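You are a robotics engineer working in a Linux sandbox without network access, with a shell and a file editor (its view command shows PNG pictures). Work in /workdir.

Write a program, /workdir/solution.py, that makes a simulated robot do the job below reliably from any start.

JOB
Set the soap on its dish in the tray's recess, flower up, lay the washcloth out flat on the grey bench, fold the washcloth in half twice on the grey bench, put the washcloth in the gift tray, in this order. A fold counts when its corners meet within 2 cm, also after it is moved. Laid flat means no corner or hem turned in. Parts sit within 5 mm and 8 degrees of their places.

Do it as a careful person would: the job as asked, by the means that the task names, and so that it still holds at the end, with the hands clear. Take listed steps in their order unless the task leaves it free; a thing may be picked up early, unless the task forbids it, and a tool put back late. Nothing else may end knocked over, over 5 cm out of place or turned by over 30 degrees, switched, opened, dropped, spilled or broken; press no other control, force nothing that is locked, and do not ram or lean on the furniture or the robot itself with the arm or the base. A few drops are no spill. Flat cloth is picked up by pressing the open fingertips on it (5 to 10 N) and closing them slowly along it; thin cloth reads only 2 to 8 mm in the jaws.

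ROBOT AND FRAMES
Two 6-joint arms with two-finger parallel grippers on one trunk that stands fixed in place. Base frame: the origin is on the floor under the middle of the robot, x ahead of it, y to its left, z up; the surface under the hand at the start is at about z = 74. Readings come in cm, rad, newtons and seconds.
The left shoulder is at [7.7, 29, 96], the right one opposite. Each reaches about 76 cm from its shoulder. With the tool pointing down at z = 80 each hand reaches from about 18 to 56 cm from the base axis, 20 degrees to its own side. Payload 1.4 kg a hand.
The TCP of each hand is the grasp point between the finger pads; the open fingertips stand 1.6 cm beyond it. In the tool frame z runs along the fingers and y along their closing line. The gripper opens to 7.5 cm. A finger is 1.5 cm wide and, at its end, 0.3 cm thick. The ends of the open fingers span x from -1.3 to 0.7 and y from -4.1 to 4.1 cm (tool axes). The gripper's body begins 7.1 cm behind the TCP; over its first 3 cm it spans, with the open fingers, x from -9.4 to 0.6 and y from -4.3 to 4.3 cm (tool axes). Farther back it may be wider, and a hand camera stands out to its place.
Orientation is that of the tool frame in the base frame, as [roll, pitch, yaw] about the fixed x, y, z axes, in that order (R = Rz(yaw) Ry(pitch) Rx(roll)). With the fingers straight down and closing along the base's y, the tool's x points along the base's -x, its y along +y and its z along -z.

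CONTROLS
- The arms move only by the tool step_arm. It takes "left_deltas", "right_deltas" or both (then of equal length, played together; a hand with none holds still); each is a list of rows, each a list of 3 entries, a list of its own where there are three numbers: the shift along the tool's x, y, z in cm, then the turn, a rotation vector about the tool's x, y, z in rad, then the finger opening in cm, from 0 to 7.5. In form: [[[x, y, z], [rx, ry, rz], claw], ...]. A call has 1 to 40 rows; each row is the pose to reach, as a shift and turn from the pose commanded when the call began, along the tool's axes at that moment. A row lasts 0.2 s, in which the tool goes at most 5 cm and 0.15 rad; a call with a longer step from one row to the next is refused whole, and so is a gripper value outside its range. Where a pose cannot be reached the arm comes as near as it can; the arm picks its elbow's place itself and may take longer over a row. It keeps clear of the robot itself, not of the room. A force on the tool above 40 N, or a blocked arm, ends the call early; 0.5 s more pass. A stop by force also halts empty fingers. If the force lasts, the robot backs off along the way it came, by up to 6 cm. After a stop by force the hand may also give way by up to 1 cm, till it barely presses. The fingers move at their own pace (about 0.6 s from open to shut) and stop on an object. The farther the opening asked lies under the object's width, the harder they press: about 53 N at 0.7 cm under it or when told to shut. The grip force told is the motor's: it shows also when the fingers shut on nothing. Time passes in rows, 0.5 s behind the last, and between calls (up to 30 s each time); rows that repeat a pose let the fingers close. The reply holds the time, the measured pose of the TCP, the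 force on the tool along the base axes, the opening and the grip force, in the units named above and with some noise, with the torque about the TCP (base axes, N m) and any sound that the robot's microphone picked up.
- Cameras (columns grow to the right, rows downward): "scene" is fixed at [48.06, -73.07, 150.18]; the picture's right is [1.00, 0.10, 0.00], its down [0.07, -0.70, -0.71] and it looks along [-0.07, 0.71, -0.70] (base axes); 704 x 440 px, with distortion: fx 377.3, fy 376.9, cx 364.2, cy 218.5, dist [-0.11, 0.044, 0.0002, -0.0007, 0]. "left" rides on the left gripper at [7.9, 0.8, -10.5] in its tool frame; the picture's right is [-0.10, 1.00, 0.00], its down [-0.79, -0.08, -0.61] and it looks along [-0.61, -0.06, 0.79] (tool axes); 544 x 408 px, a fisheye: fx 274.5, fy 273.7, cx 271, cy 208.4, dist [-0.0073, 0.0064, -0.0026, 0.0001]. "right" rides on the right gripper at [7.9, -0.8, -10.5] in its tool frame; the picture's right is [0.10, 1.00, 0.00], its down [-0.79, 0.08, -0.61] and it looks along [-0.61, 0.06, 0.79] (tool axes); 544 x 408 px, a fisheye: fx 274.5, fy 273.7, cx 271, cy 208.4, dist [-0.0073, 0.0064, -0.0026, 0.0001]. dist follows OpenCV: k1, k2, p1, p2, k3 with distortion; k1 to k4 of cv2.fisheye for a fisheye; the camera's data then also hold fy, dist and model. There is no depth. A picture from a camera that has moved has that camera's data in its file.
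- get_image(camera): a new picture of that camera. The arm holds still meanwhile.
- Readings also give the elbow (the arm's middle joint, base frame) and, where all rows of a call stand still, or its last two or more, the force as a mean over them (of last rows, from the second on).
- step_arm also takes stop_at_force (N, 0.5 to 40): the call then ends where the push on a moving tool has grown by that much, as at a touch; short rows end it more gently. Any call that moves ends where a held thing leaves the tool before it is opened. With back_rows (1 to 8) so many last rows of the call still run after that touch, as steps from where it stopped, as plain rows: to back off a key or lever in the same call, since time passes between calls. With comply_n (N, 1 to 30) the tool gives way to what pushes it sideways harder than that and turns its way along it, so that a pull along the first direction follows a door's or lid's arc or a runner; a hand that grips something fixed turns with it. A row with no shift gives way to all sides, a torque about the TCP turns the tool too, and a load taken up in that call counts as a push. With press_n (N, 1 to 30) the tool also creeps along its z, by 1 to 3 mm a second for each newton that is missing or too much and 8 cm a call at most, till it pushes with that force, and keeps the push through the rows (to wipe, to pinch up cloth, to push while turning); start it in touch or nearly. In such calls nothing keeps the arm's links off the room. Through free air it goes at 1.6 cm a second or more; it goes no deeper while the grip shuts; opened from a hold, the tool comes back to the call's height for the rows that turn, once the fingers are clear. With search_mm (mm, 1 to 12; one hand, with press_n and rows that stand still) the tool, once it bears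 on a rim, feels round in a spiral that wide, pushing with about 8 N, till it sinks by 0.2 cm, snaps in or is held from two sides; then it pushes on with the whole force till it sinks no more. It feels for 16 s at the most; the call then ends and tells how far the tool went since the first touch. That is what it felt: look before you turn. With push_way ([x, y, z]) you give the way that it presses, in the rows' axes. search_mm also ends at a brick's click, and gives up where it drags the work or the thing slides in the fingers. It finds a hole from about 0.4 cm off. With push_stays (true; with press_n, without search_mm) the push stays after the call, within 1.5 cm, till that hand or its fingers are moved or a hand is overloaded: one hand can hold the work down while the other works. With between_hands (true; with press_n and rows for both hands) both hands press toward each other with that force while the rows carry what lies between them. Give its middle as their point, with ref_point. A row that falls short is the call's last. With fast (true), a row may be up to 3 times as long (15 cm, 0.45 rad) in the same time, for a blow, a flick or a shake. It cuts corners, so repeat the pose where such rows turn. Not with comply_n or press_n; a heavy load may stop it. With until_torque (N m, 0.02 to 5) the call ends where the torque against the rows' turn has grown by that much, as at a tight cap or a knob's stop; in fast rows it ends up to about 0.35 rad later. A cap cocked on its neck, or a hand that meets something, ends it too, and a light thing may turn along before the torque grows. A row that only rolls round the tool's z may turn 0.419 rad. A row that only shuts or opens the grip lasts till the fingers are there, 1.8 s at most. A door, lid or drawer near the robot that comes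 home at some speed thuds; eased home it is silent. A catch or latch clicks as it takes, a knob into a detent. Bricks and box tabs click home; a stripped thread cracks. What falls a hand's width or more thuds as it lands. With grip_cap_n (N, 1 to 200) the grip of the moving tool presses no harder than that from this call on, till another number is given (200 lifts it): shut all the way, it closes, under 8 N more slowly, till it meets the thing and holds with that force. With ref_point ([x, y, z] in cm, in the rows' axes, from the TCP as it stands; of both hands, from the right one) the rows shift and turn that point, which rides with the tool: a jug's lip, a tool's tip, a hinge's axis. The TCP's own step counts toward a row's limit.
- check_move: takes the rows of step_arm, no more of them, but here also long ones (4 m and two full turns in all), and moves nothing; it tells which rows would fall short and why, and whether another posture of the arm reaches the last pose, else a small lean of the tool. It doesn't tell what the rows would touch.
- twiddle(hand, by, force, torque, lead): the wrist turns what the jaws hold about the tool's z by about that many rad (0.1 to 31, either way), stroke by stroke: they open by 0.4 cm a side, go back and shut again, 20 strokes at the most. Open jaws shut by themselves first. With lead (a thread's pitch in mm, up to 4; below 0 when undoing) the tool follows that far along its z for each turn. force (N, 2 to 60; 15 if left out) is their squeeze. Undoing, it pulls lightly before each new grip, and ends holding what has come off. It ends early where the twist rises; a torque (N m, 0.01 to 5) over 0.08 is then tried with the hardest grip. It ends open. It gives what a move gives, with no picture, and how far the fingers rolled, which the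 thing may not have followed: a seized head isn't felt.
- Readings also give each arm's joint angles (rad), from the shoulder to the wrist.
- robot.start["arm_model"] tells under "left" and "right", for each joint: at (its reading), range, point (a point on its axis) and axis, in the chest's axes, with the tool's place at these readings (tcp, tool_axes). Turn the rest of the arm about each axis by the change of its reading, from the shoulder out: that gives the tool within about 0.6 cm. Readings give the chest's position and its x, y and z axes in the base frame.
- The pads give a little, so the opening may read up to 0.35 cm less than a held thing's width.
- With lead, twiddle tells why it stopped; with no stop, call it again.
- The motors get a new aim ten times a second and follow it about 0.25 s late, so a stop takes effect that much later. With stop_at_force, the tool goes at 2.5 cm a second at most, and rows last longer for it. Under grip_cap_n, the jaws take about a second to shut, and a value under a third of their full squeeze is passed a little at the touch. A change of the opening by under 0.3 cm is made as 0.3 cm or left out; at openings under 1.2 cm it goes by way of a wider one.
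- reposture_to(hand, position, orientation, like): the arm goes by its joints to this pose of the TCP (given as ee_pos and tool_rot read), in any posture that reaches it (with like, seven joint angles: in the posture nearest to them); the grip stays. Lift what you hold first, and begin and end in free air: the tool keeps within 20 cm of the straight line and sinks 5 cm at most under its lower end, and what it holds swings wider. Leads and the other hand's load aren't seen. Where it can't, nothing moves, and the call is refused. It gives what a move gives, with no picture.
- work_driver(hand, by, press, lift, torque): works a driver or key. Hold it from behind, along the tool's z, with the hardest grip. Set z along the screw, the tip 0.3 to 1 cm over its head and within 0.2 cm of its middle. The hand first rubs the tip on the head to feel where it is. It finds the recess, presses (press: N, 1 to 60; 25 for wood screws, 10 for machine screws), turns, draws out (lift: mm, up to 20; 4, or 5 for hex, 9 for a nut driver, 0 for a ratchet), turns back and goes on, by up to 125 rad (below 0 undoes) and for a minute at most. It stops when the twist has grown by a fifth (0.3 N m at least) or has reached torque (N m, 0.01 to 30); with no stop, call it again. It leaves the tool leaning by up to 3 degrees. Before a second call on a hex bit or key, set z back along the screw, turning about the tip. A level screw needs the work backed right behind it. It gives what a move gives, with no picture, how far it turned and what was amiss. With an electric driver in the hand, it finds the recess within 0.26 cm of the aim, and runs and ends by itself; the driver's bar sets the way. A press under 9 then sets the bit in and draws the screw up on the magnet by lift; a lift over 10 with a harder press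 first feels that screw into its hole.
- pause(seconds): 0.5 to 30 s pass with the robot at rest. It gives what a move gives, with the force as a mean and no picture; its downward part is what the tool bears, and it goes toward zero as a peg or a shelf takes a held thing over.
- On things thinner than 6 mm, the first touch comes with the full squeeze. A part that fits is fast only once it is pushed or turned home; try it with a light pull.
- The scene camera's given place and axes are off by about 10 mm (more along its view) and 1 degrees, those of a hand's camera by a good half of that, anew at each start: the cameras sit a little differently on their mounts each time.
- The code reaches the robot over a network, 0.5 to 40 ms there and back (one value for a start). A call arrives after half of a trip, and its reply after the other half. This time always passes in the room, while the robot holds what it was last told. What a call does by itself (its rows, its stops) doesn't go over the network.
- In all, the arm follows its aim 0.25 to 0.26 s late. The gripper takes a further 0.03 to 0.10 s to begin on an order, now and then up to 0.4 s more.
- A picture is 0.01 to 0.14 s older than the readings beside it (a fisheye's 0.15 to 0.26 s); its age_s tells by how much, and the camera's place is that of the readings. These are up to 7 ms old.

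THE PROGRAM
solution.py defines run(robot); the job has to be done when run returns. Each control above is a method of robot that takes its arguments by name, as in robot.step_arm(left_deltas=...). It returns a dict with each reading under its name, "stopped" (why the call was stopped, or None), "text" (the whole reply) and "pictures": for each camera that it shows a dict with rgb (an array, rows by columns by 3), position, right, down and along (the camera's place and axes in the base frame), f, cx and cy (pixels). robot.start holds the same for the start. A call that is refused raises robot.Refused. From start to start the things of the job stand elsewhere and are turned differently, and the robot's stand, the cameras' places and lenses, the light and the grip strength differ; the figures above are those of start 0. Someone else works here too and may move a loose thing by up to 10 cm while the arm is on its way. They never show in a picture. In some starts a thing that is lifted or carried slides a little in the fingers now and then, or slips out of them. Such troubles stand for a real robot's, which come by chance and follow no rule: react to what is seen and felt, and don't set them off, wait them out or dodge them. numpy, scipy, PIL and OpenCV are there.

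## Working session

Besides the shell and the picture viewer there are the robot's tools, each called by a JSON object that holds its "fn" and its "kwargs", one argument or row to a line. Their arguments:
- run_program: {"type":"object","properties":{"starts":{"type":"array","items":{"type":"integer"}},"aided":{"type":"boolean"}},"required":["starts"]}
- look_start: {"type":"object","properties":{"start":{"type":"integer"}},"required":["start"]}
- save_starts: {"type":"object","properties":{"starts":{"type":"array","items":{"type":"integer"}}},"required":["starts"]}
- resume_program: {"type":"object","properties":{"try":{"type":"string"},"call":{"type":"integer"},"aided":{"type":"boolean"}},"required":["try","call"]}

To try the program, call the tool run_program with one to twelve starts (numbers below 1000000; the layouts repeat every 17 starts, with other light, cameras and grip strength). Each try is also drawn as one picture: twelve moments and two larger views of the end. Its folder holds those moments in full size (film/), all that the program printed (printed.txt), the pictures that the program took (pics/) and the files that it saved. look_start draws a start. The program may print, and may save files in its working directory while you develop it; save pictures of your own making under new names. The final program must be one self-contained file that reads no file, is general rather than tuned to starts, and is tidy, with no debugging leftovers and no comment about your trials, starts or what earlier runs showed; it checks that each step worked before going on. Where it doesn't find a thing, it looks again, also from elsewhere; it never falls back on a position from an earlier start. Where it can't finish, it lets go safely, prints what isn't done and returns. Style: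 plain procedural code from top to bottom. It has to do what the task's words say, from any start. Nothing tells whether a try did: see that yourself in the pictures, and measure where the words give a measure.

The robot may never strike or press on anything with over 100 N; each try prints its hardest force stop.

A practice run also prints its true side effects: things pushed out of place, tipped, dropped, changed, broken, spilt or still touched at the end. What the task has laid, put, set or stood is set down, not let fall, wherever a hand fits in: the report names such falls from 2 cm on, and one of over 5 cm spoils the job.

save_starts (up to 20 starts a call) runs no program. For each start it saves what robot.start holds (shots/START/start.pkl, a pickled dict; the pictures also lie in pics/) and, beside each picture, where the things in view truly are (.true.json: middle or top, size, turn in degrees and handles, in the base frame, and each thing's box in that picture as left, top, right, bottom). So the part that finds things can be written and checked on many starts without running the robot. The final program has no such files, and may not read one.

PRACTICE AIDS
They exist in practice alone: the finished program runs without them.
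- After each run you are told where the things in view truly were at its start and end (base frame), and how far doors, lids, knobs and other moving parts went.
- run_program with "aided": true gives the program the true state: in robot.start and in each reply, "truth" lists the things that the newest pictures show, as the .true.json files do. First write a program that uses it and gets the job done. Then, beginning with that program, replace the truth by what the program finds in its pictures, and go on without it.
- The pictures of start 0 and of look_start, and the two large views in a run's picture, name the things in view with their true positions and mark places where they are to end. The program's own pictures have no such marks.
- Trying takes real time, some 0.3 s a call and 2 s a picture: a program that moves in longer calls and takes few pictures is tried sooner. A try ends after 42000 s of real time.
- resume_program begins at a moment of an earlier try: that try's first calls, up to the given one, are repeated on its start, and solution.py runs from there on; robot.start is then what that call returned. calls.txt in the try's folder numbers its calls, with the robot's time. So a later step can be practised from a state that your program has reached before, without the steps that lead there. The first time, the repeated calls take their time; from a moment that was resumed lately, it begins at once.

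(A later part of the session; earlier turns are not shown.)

```bash
cd /workdir; for s in 314 422 439 456 473 490; do echo == $s; grep -v "ADJUST\|CAL\|draw_nearer dish None" runs/033_start$s/out.txt | cut -c1-125; done
```

```text
== 314
[95 #65] . plan_move dish None
[117 #76] DRAWN dish [63.4, -11.6, 75.2] -41.0 -> [59.3, -4.4, 75.2] -43.0 tilt 0 (array([21. , 32. , 94. ,  0. ,  0. ,  0. ,
[129 #84] . plan_move dish (('right', 36), [44.1, -44.9, 76.9, 21.7])
[143 #95] . pick_up right True 5.54
[164 #105] . set_down right True 7.45
[174 #112] the dish is 0.09, -0.03 cm from its place
[174 #112] TRUE dish True [0.16, 0.13] 76.8 tilt 0
== 422
[92 #65] . plan_move dish None
[110 #75] DRAWN dish [63.9, 6.8, 75.2] -166.0 -> [58.9, 7.2, 75.2] -175.0 tilt 0 (array([ 55.7,   7.2,  78.4, -22.2,  40.1,  
[119 #82] . plan_move dish None
[137 #93] DRAWN dish [58.9, 7.2, 75.2] -175.0 -> [51.1, 7.0, 75.2] -176.0 tilt 0 (array([ 50.4,   7.4,  79.6, -23.1,  27.8,  
[146 #100] . plan_move dish (('left', 24), [35.2, 7.2, 74.0, -90.0])
[160 #111] . pick_up left True 5.55
[172 #119] . set_down left True 7.5
[180 #126] . plan_move dish (('right', 0), [40.4, -37.7, 76.9, 7.1])
[187 #130] . pick_up right False 7.5
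[202 #138] . plan_move dish (('left', 0), [35.2, 7.2, 74.0, -90.0])
[213 #148] . pick_up left True 5.55
[222 #156] . set_down left True 7.47
[230 #163] . plan_move dish (('right', 0), [40.4, -37.7, 76.9, 7.1])
[243 #172] . pick_up right True 5.55
[261 #181] . set_down right True 7.47
[269 #187] the dish is 0.09, 0.05 cm from its place
[269 #187] TRUE dish True [0.2, 0.32] 76.8 tilt 0
== 439
[94 #66] . plan_move dish None
[112 #77] DRAWN dish [63.9, 6.8, 75.2] -166.0 -> [58.1, 7.4, 75.2] -170.0 tilt 0 (array([ 55.4,   7.3,  78.2, -22. ,  40. ,  
[121 #84] . plan_move dish None
[140 #95] DRAWN dish [58.1, 7.4, 75.2] -170.0 -> [50.3, 7.4, 75.2] -170.0 tilt 0 (array([ 49.4,   7.7,  79.4, -23.5,  25.9,  
[148 #102] . plan_move dish (('left', 18), [35.2, 7.2, 74.0, -90.0])
[161 #111] . pick_up left True 5.54
[174 #120] . set_down left True 7.5
[182 #127] . plan_move dish (('right', 0), [40.4, -37.6, 76.9, 7.2])
[195 #136] . pick_up right True 5.55
[212 #144] . set_down right True 7.5
[221 #150] the dish is 0.08, 0.00 cm from its place
[221 #150] TRUE dish True [0.18, 0.22] 76.8 tilt 0
== 456
[93 #66] . plan_move dish None
[110 #75] DRAWN dish [63.9, 6.8, 75.2] -166.0 -> [58.4, 7.4, 75.2] -170.0 tilt 0 (array([ 55. ,   7.5,  77.9, -22. ,  40.1,  
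[119 #82] . plan_move dish None
[137 #93] DRAWN dish [58.4, 7.4, 75.2] -170.0 -> [51.0, 5.1, 75.2] -171.0 tilt 0 (array([ 49.7,   5.5,  79.4, -22.9,  25.9,  
[146 #100] . plan_move dish (('right', -18), [40.0, -37.4, 76.9, 6.9])
[159 #110] . pick_up right True 5.57
[179 #121] . set_down right True 7.49
[188 #127] the dish is -0.04, 0.01 cm from its place
[188 #127] TRUE dish True [-0.02, 0.06] 76.8 tilt 0
== 473
[90 #65] . plan_move dish None
[106 #74] DRAWN dish [63.9, 6.8, 75.2] -166.0 -> [58.9, 7.0, 75.2] -173.0 tilt 0 (array([ 55.4,   6.9,  78.4, -22.4,  39.8,  
[116 #81] . plan_move dish None
[135 #94] DRAWN dish [58.9, 7.0, 75.2] -173.0 -> [51.3, 7.1, 75.2] -173.0 tilt 0 (array([ 50.3,   7.2,  79.1, -23.5,  30. ,  
[144 #101] . plan_move dish (('left', 24), [35.2, 7.2, 74.0, -90.0])
[159 #111] . pick_up left True 5.55
[172 #120] . set_down left True 7.47
[180 #127] . plan_move dish (('right', 0), [40.2, -37.6, 76.9, 7.0])
[194 #137] . pick_up right True 5.57
[212 #147] . set_down right True 7.46
[221 #153] the dish is 0.14, 0.08 cm from its place
[221 #153] TRUE dish True [0.29, 0.3] 76.8 tilt 0
== 490
[90 #65] . plan_move dish None
[107 #75] DRAWN dish [63.9, 6.8, 75.2] -166.0 -> [58.5, 7.5, 75.2] -168.0 tilt 0 (array([ 55.5,   7.3,  78. , -22.1,  40. ,  
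[116 #82] . plan_move dish None
[135 #94] DRAWN dish [58.5, 7.5, 75.2] -168.0 -> [51.2, 5.0, 75.2] -170.0 tilt 0 (array([ 49.9,   5.5,  79.3, -22.8,  27.9,  
[144 #101] . plan_move dish (('left', 24), [35.2, 7.2, 74.0, -90.0])
[156 #111] . pick_up left True 5.52
[169 #120] . set_down left True 7.5
[177 #127] . plan_move dish (('right', 0), [40.2, -37.5, 76.9, 7.0])
[184 #131] . pick_up right False 7.5
[198 #139] . plan_move dish (('right', 24), [40.2, -37.5, 76.9, 7.0])
[210 #148] . pick_up right True 5.52
[230 #159] . set_down right True 7.5
[238 #165] the dish is 0.43, -0.26 cm from its place
[238 #165] TRUE dish False [0.42, -0.22] 77.4 tilt 0
[248 #172] . plan_move dish (('right', 0), [40.2, -37.5, 76.9, 7.0])
[260 #182] . pick_up right True 5.54
[274 #191] . set_down right True 7.47
[282 #197] the dish is 0.17, 0.09 cm from its place
[282 #197] TRUE dish True [0.19, 0.14] 76.8 tilt 0
```

{"fn": "resume_program", "kwargs": {
  "try": "031_start314",
  "call": 79,
  "aided": true
}}

```text
start 314: the program ran to its end; ended at 352 s after 152 calls; force stops 0; side effects: none; picture: runs/034_start314/film.png
truly, at the start (base frame, cm): wooden gift tray middle [53.7, -40.6, 75.7], turned -158.0 degrees; soap dish middle [63.4, -11.6, 75.2], turned -41.0 degrees; round soap middle [36.4, 17.1, 75.2], turned 96.0 degrees; washcloth middle [47.6, -14.8, 76.5], its own corners [[50.6, -9.0, 74.3], [41.8, -14.0, 74.3], [44.0, -30.2, 74.3], [53.5, -8.6, 74.3]], 31% lying open; grey bench top [68.5, -13.5, 74.0], turned -90.0 degrees; gift tray top [57.6, -39.1, 74.6], turned -158.0 degrees; dish board middle [50.9, 17.8, 74.4], turned -72.0 degrees
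truly, at the end (base frame, cm): wooden gift tray middle [53.2, -40.8, 75.7], turned -158.0 degrees; soap dish middle [43.8, -44.5, 78.0], turned -158.0 degrees; round soap middle [36.4, 17.1, 75.2], turned 96.0 degrees; washcloth middle [43.6, -12.0, 76.4], its own corners [[45.7, -5.8, 74.3], [37.7, -12.0, 74.3], [43.6, -28.3, 74.3], [50.5, -5.0, 74.3]], 32% lying open; grey bench top [68.5, -13.5, 74.0], turned -90.0 degrees; gift tray top [57.1, -39.2, 74.6], turned -158.0 degrees; dish board middle [50.9, 17.8, 74.4], turned -72.0 degrees
```

```bash
cd /workdir; grep -v "ADJUST\|draw_nearer dish None" runs/034_start314/out.txt | cut -c1-260
```

```text
[212 #65] . plan_move dish None
[232 #78] DRAWN dish [68.7, -20.1, 75.2] -42.0 -> [63.9, -14.5, 75.2] -49.0 tilt 0 (array([21. , 32. , 94. ,  0. ,  0. ,  0. ,  7.5]), array([ 63.3, -13.5,  78.1,   9.3,  40. ,  -0.2,   7.5]))
[243 #85] . plan_move dish None
[265 #98] DRAWN dish [63.9, -14.5, 75.2] -49.0 -> [62.1, -6.0, 75.2] -49.0 tilt 0 (array([21. , 32. , 94. ,  0. ,  0. ,  0. ,  7.5]), array([61.8, -6. , 78.1, 41.1, 34.1,  0. ,  7.5]))
[276 #106] . plan_move dish None
[298 #119] DRAWN dish [62.1, -6.0, 75.2] -49.0 -> [55.9, -1.6, 75.2] -51.0 tilt 0 (array([21. , 32. , 94. ,  0. ,  0. ,  0. ,  7.5]), array([54.6, -2. , 77.4, 41.3, 36.1, -0.5,  7.5]))
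[309 #126] . plan_move dish (('right', 30), [44.0, -44.9, 76.9, 21.7])
[322 #135] . pick_up right True 5.57
[343 #146] . set_down right True 7.48
[352 #152] the dish is 0.18, -0.03 cm from its place
[352 #152] TRUE dish True [0.25, 0.09] 76.8 tilt 0
```

View /workdir/runs/034_start314/film.png

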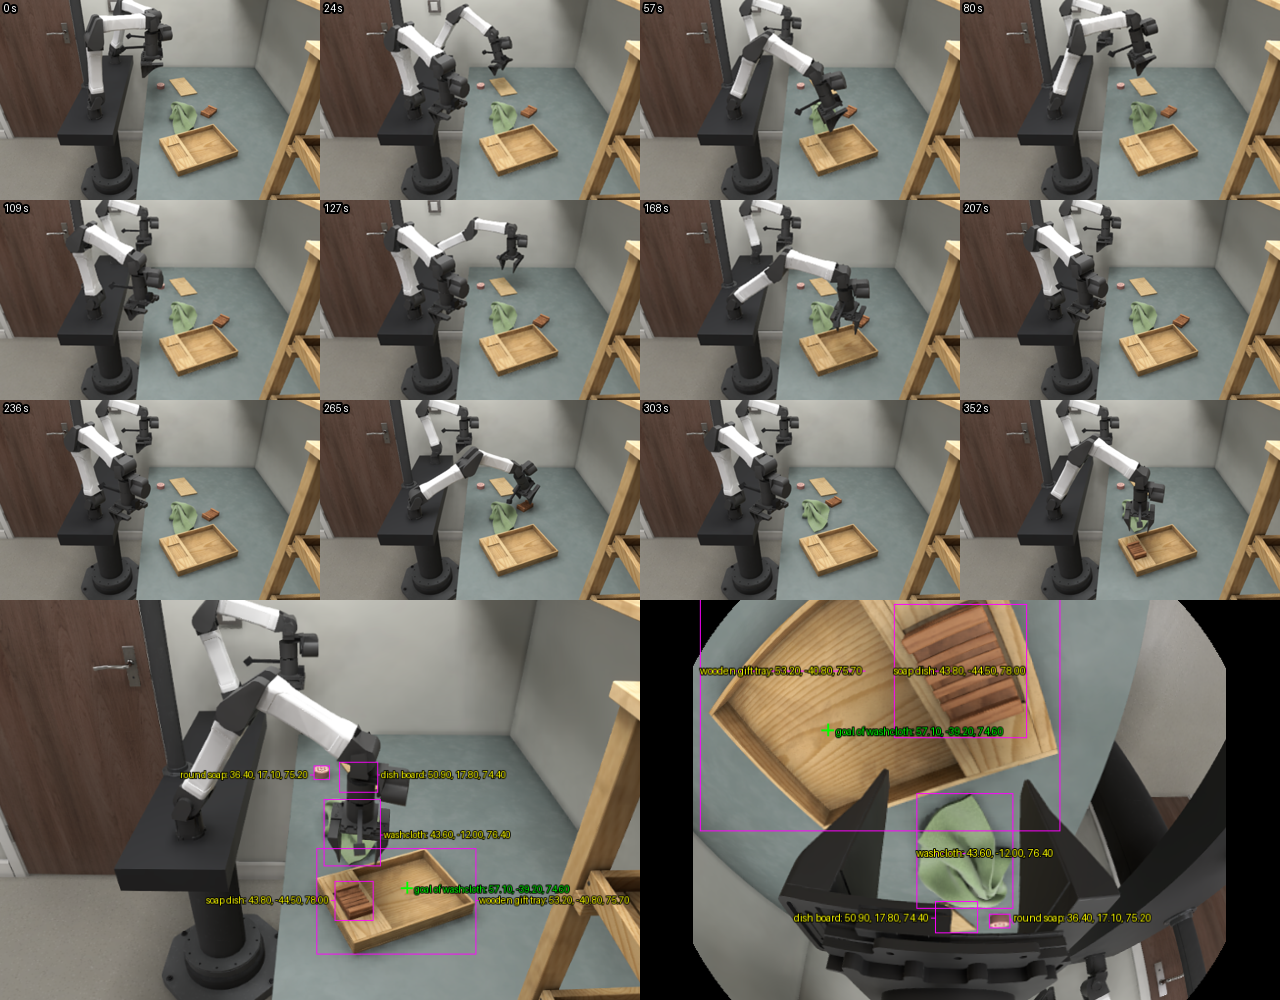

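```bash
cd /workdir; python3 dev/mk.py; python3 dev/lint.py; rm -rf dev/src_035; cp -r src dev/src_035; md5sum solution.py; grep -n -i "truth\|open(\|pickle\|DEV\b\|start [0-9]\|trial\b" solution.py | head; awk 'length>120' solution.py | wc -l; cat src/40_cal.py src/45_find.py
```

```text
unused run
2041 lines
42d3c9640d408264cdb1d2718072e262  solution.py
232:        trial = np.r_[pose[:4], pitch, pose[5:]]
233:        if reachable(hand, trial, margin=0.02) and clear_of_beam(trial):
234:            return trial
624:        trial = place + np.insert(change, 2, 0)
625:        return np.concatenate([((project(view, placed(trial, points)) - found) * normals).sum(1)
893:        def drawn(trial):
894:            points = view["eye"][:2] + slants * (trial[2] + heights - view["eye"][2])[:, None, None]
895:            outside = beyond_thing(thing, (points - trial[:2]) @ yawed(trial[3])[:2, :2], heights).min(0)
0

# ---------------------------------------------------------------- calibration

# Expected errors of an arm: six joint offsets, four sags, its shift and tilt, its camera's shift and turn.
ERROR_MEAN = np.r_[np.zeros(6), 0.002, -0.003, 0.011, 0.008, np.zeros(4), -0.015, np.zeros(6)]
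ERROR_SPREAD = np.r_[0.007, 0.018, 0.018, 0.07, 0.03, 0.06, 0.003, 0.006, 0.012, 0.01,
                     [0.6] * 3, 0.006, 0.012, [0.6] * 3, [0.007] * 3]
SCENE_SPREAD = np.r_[[1.2] * 3, [0.015] * 3]

# Views of a wooden box: yaw against the arm's heading, pitch, roll and the camera's distance.
SURVEY = ((0, 5, 0, 33), (75, 5, 12, 27), (30, 20, -12, 28), (0, -5, 0, 23), (-30, 20, 12, 25), (-75, 5, -12, 27))
# Views of both boxes, from about their middle: ahead, to the hand's own side, height, yaw and pitch.
OVERVIEWS = ((-2, 8, 86, -10, 10), (-6, -4, 92, -50, 15), (-10, 6, 103, -15, 12))


def viewing_pose(hand, target, yaw, pitch, roll, distance):
    """A pose from which the hand's camera has a target in the part of its picture clear of the fingers."""
    axes = tool_axes(outward(hand, target) + yaw, pitch, roll)
    eye = target[:3] - distance * axes @ [-0.28, 0, 0.96]
    tip = eye - axes @ ([7.9, 0, -10.5] - FINGERTIP)
    tip = np.clip(tip, [24, -46, 84], [70, max(30.0, target[1]), 108])
    return np.r_[tip, outward(hand, tip) + yaw, pitch, roll, arms[hand]["aim"][6]]


def rough_wrist_offsets(hand, views, boxes):
    """The offsets of the wrist's joints that best bring the boxes' outlines onto the wood's."""
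    blurred = [cv2.GaussianBlur(view["wood"].astype(np.float32), (0, 0), 4) for view in views]
    outlines = [[(placed(place, points), normals) for place, size in boxes
                 for points, _, normals in [outline_in(view, place, size, 1.5)]] for view in views]

    def score(errors):
        total = 0.0
        for view, wood, outline in zip(views, blurred, outlines):
            eye, frame = camera_place(view, errors)
            for points, normals in outline:
                pixels = to_pixels(view, (points - eye) @ frame)
                contrast = sample(wood, pixels - 7 * normals) - sample(wood, pixels + 7 * normals)
                total += contrast @ in_picture(view, pixels)
        return total

    errors = arms[hand]["errors"].copy()
    for joint in (3, 4, 5, 3, 4, 5):
        trials = [np.r_[errors[:joint], offset, errors[joint + 1:]] for offset in np.arange(-0.16, 0.161, 0.01)]
        errors = max(trials, key=score)
    return errors


def adjust(views, boxes):
    """Fits the errors of arms and cameras, and the boxes' places, to the outlines in all the views."""
    spans = {"left": slice(0, 21), "right": slice(21, 42), "scene": slice(42, 48)}
    mean = np.r_[ERROR_MEAN, ERROR_MEAN, np.zeros(6 + 3 * len(boxes))]
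    spread = np.r_[ERROR_SPREAD, ERROR_SPREAD, SCENE_SPREAD, [3.0, 3.0, 5.0] * len(boxes)]
    values = np.r_[arms["left"]["errors"], arms["right"]["errors"], camera_errors("scene"), mean[48:]]

    def box_places(values):
        return [place + np.insert(values[48 + 3 * i:51 + 3 * i], 2, 0) for i, (place, _) in enumerate(boxes)]

    def view_misses(view, edges, values):
        eye, frame = camera_place(view, values[spans[view["camera"]]])
        return np.concatenate([((to_pixels(view, (placed(place, points) - eye) @ frame) - found) * normals).sum(1)
                               for place, (points, normals, found) in zip(box_places(values), edges)])

    for reach in (20, 14, 10, 6, 4, 3, 3, 3):
        normal, gradient, fitting = np.diag(spread ** -2), (values - mean) / spread ** 2, []
        for view in views:
            view["eye"], view["frame"] = camera_place(view, values[spans[view["camera"]]])
            edges = [wood_edges(view, place, size, reach) for place, (_, size) in zip(box_places(values), boxes)]
            misses = view_misses(view, edges, values)
            slopes = np.zeros((len(misses), len(values)))
            for i in np.r_[np.arange(48)[spans[view["camera"]]], 48:len(values)]:
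                slopes[:, i] = (view_misses(view, edges, values + 1e-4 * np.eye(len(values))[i]) - misses) / 1e-4
            weights = 0.25 / (1 + (misses / (reach / 3)) ** 2) / max(1.0, reach / 4)
            normal += slopes.T @ (weights[:, None] * slopes)
            gradient += slopes.T @ (weights * misses)
            fitting.append(np.sum(np.abs(misses) < 1.5) / max(len(misses), 20))
        values = values - np.linalg.solve(normal, gradient)
    for hand in HANDS:
        set_errors(hand, values[spans[hand]])
    state["scene_errors"] = values[spans["scene"]]
    for view in views:
        view["eye"], view["frame"] = camera_place(view, camera_errors(view["camera"]))
    return box_places(values), np.array(fitting)


def find_fingertips(hand, views):
    """Measures the point between the fingertips in the tool's axes, from views with the fingers open."""
    stack = np.percentile([view["gray"] / np.median(view["gray"][:150]) for view in views], 70, axis=0)
    eye, frame = views[0]["mount"]
    errors = arms[hand]["errors"]
    camera = dict(views[0], eye=eye + errors[-6:-3], frame=spin(errors[-3:]) @ frame)
    tips = []
    for side in (-1, 1):
        left, top = (project(camera, FINGERTIP + [0, side * FINGERTIP_SPAN / 2, 0]) - [35, 35]).astype(int)
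        patch = cv2.resize(stack[top:top + 75, left:left + 70].astype(np.float32), None, fx=4, fy=4,
                           interpolation=cv2.INTER_CUBIC)
        level = (np.percentile(patch, 2) + np.median(patch)) / 2
        _, labels, stats, _ = cv2.connectedComponentsWithStats((patch < level).astype(np.uint8))
        rows, columns = np.nonzero(labels == 1 + stats[1:, cv2.CC_STAT_AREA].argmax())
        end = rows < rows.min() + 12
        tips.append((np.array([columns[end].mean(), rows.min() + 1.0]) + 0.5) / 4 - 0.5 + [left, top])
    first, second = sight_lines(camera, tips)
    far_first, far_second = np.linalg.lstsq(np.c_[-first, second], [0, FINGERTIP_SPAN, 0], rcond=None)[0]
    return camera["eye"] + (far_first * first + far_second * second) / 2


def survey_boxes():
    """Finds the tray and the board roughly: from the fixed camera, and failing that from the hands."""
    views = [look("scene")]
    for attempt in range(3):
        tray, tray_score = find_box(views, TRAY_SIZE)
        board, board_score = find_box(views, BOARD_SIZE, avoid=tray)
        if min(tray_score, board_score) > 0.5:
            break
        move_both({hand: np.r_[28 + 6 * attempt, 24 * SIDE[hand], 106, 0, 15, 0, OPEN] for hand in HANDS})
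        views = [look(hand) for hand in HANDS]
    if tray_score < 0.35:
        raise GiveUp("the tray was not found")
    boxes = [(tray, TRAY_SIZE)] + [(board, BOARD_SIZE)] * int(board_score > 0.35)
    return [(refine_box(views, place, size)[0], size) for place, size in boxes]


def calibrate():
    """Learns how arms and cameras err by looking at the tray and the board from many postures."""
    move_both({hand: opened(rest_pose(hand), OPEN) for hand in HANDS})
    for _ in range(3):
        boxes = survey_boxes()
        views = [look("scene")]
        middle = (boxes[0][0] + boxes[-1][0]) / 2
        for hand in HANDS:
            own = max((place for place, _ in boxes), key=lambda place: place[1] * SIDE[hand])
            poses = [viewing_pose(hand, own, *angles) for angles in SURVEY]
            poses += [np.r_[middle[0] + ahead, middle[1] + aside * SIDE[hand], z, yaw * SIDE[hand], pitch, 0, OPEN]
                      for ahead, aside, z, yaw, pitch in OVERVIEWS]
            own_views = []
            for pose in poses:
                if needed_lean(hand, pose) is not None and not move(hand, pose):
                    own_views.append(look(hand))
            park(hand)
            set_errors(hand, rough_wrist_offsets(hand, own_views, boxes))
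            views += own_views
        places, fitting = adjust(views, boxes)
        if np.mean(fitting > 0.6) > 0.75:
            break
    else:
        raise GiveUp("the cameras' views of the tray do not agree")
    world.update(tray=np.r_[places[0][:3], wrap(places[0][3], 180)], board=places[1] if len(places) > 1 else None)
    world["front"] = find_front_edge(views)
    for hand in HANDS:
        arms[hand]["tip"] = find_fingertips(hand, [view for view in views if view["camera"] == hand])
        arms[hand]["aim"] = true_pose(hand)


# ---------------------------------------------------------------- seeing the bench, the dish and the soap

MAP_CELL = 0.2
MAP = make_grid((10, -60), (80, 55), MAP_CELL)


def mapped(view, layer, z):
    """A picture's layer on the map of the bench; NaN where the robot hides it or the picture ends."""
    return top_view(view, np.where(view["dark"] > 0, np.nan, view[layer]), MAP, z)


def on_map(layer, points):
    cells = (np.asarray(points)[..., :2] - MAP[0, 0]) / MAP_CELL
    return map_coordinates(np.asarray(layer, np.float32), np.moveaxis(cells, -1, 0), order=1, mode="nearest")


def distance_to(mask):
    return cv2.distanceTransform((~mask).astype(np.uint8), cv2.DIST_L2, 5) * MAP_CELL


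def without_specks(mask, size):
    return cv2.morphologyEx(mask.astype(np.uint8), cv2.MORPH_OPEN, np.ones((size, size), np.uint8)) > 0


def beyond_box(points, place, size):
    """How far points lie outside a box's ground plan."""
    return (np.abs((np.asarray(points)[..., :2] - place[:2]) @ yawed(place[3])[:2, :2]) - size[:2] / 2).max(-1)


def on_tray(offset, tray=None):
    """The place that lies at an offset in the tray's own axes."""
    tray = world["tray"] if tray is None else tray
    return np.r_[placed(tray, offset), tray[3]]


def find_front_edge(views):
    bare = sum(np.nan_to_num(top_view(view, view["bench"], MAP, BENCH_Z)).mean(1) for view in views)
    rise = gaussian_filter1d(bare, 3, order=1)
    return MAP[np.argmax(rise * (MAP[:, 0, 0] < world["tray"][0] - 12)), 0, 0]


def follow_box(view, name, size):
    """Follows the tray or the board in a picture if it has been moved."""
    place, share = refine_box([view], world[name], size, (4, 3))
    if share < 0.45:
        found, score = find_box([view], size, avoid=world["tray"] if name == "board" else None)
        if score > 0.4:
            place, share = max((place, share), refine_box([view], found, size), key=lambda fit: fit[1])
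    change = length(place[:2] - world[name][:2]) + abs(wrap(place[3] - world[name][3], 180)) / 4
    if share > 0.3 and change > 0.6:
        world[name] = np.r_[place[:3], world[name][3] + wrap(place[3] - world[name][3], 180)]


def check_boxes():
    """Takes a picture with the fixed camera and checks the places of the tray and the board in it."""
    view = look("scene")
    follow_box(view, "tray", TRAY_SIZE)
    if world["board"] is not None:
        follow_box(view, "board", BOARD_SIZE)
    return view


def level_under(thing, place):
    """The height of what a thing at this place would stand on."""
    if beyond_box(place, world["tray"], TRAY_SIZE) < 0:
        if length(place[:2] - on_tray(RECESS)[:2]) < 2.0:
            return BENCH_Z + RECESS[2] + DISH_SLATS * (thing == "soap")
        in_compartment = (place[:2] - world["tray"][:2]) @ towards(world["tray"][3]) > DIVIDER_AT
        return BENCH_Z + (COMPARTMENT[2] if in_compartment else TRAY_SIZE[2])
    on_board = world["board"] is not None and beyond_box(place, world["board"], BOARD_SIZE) < 0
    return BENCH_Z + BOARD_SIZE[2] * on_board


def beyond_thing(thing, points, heights):
    """How far points, in a thing's own axes, lie outside its sections at these heights."""
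    if thing == "soap":
        return length(points) - SOAP_RADIUS
    outside = (np.abs(points) - DISH_SIZE[:2] / 2).max(-1)
    between_bars = DISH_SIZE[1] / 2 - DISH_BAR - np.abs(points[..., 1])
    return np.where(heights[:, None] > DISH_SLATS - 0.1, np.maximum(outside, between_bars), outside)


def fit_thing(view, thing, place, free_height=False):
    """Fits the dish's or the soap's silhouette to a picture. Gives its place and how well the two overlap."""
    top = SOAP_HEIGHT if thing == "soap" else DISH_SIZE[2]
    rim = BENCH_Z + TRAY_SIZE[2] - place[2]
    sunk = rim if 0 < rim < 0.7 and beyond_box(place, world["tray"], TRAY_SIZE) < 0 else 0.0
    heights = np.r_[np.linspace(sunk, 1.75, 5), 2.1, top]
    place = np.array(place, float)
    for blur in (0.8, 0.3, 0.0):
        middle = place[:3] + UP * top / 2
        scale = length(middle - view["eye"]) / view["f"]
        steps = np.linspace(-1, 1, 61) * (7.5 if thing == "dish" else 5.0) / scale
        pixels = project(view, middle) + np.dstack(np.meshgrid(steps, steps)).reshape(-1, 2)
        known = in_picture(view, pixels, 1) & (sample(view["dark"], pixels) == 0)
        if thing == "dish":
            known &= sample(view["soap"], pixels) < 0.3
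        if known.sum() < 300 or (middle - view["eye"]) @ view["frame"][:, 2] < 3:
            return place, 0.0
        seen = sample(view[thing], pixels)
        if thing == "soap":
            seen = np.maximum(seen, sample(view["glare"], pixels))
            seen = cv2.morphologyEx(seen.reshape(61, 61), cv2.MORPH_CLOSE, np.ones((5, 5))).ravel()
        seen, lines = seen[known], sight_lines(view, pixels[known])
        slants = lines[:, :2] / np.minimum(lines[:, 2:], -0.05)

        def drawn(trial):
            points = view["eye"][:2] + slants * (trial[2] + heights - view["eye"][2])[:, None, None]
            outside = beyond_thing(thing, (points - trial[:2]) @ yawed(trial[3])[:2, :2], heights).min(0)
            return 0.5 - 0.5 * np.tanh(outside / (blur + 1.2 * scale))

        free = np.array([1, 1, free_height and blur < 0.5, 10 * (thing == "dish")])
        fit = least_squares(lambda change: np.r_[drawn(place + change * free) - seen, 0.1 * change], np.zeros(4),
                            diff_step=1e-3, ftol=1e-4, max_nfev=25)
        place += fit.x * free
    return place, np.minimum(drawn(place), seen).sum() / max(np.maximum(drawn(place), seen).sum(), 100.0)


def spot_thing(view, thing):
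    """The place of the dish or the soap in a picture, or None."""
    mask = (mapped(view, thing, BENCH_Z + 2.0) > 0.5) & (MAP[..., 0] > world["front"] - 1)
    mask = cv2.morphologyEx(mask.astype(np.uint8), cv2.MORPH_CLOSE, np.ones((5, 5), np.uint8))
    _, labels, stats, _ = cv2.connectedComponentsWithStats(mask)
    areas = stats[:, cv2.CC_STAT_AREA] * MAP_CELL ** 2
    fits = []
    for label in [i for i in np.argsort(-areas) if i > 0 and 8 < areas[i] < 160][:4]:
        pixel = project(view, np.r_[MAP[labels == label].mean(0), BENCH_Z + 2.0])
        place = on_level(view, pixel, BENCH_Z + 4.5)
        if beyond_box(place, world["tray"], TRAY_SIZE) > 0:
            place = on_level(view, pixel, BENCH_Z + 1.2)
        for yaw in (0, 60, 120) if thing == "dish" else (0,):
            found, _ = fit_thing(view, thing, np.r_[place[:2], level_under(thing, place), yaw])
            fits.append(fit_thing(view, thing, np.r_[found[:2], level_under(thing, found), found[3]]))
    fits = [fit for fit in fits if fit[1] > 0.7 and fit[0][0] > world["front"]]
    return max(fits, key=lambda fit: fit[1])[0] if fits else None


def lookouts(hand):
    """Poses from which a hand's camera overlooks its side of the bench."""
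    return [np.r_[x, y * SIDE[hand], 104, yaw * SIDE[hand], pitch, 0, OPEN]
            for x, y, yaw, pitch in ((30, 22, 0, 0), (44, 14, -10, 15), (52, 26, 0, 25))]


def find_thing(thing):
    """Looks for the dish or the soap with the fixed camera and then with the hands'. Gives its place or None."""
    park(*HANDS)
    place = spot_thing(check_boxes(), thing)
    for hand in HANDS:
        for pose in lookouts(hand):
            if place is None:
                move(hand, pose)
                place = spot_thing(look(hand), thing)
        park(hand)
    return place


def shows_flower(view, soap):
    """Whether the soap's upper face has a pattern of light and dark."""
    patch = make_grid((-1.7, -1.7), (1.7, 1.7), 0.1)
    face = top_view(view, view["gray"], soap[:2] + patch, soap[2] + SOAP_HEIGHT)[length(patch) < 1.7]
    return np.nanpercentile(face, 10) < 0.8 * np.nanpercentile(face, 90)
```

```bash
cd /workdir; md5sum solution.py; wc -l solution.py; python3 dev/lint.py; ls
```

```text
42d3c9640d408264cdb1d2718072e262  solution.py
2041 solution.py
unused run
2041 lines
dev
mont.py
pics
runs
shots
solution.py
src
start0
viz
```

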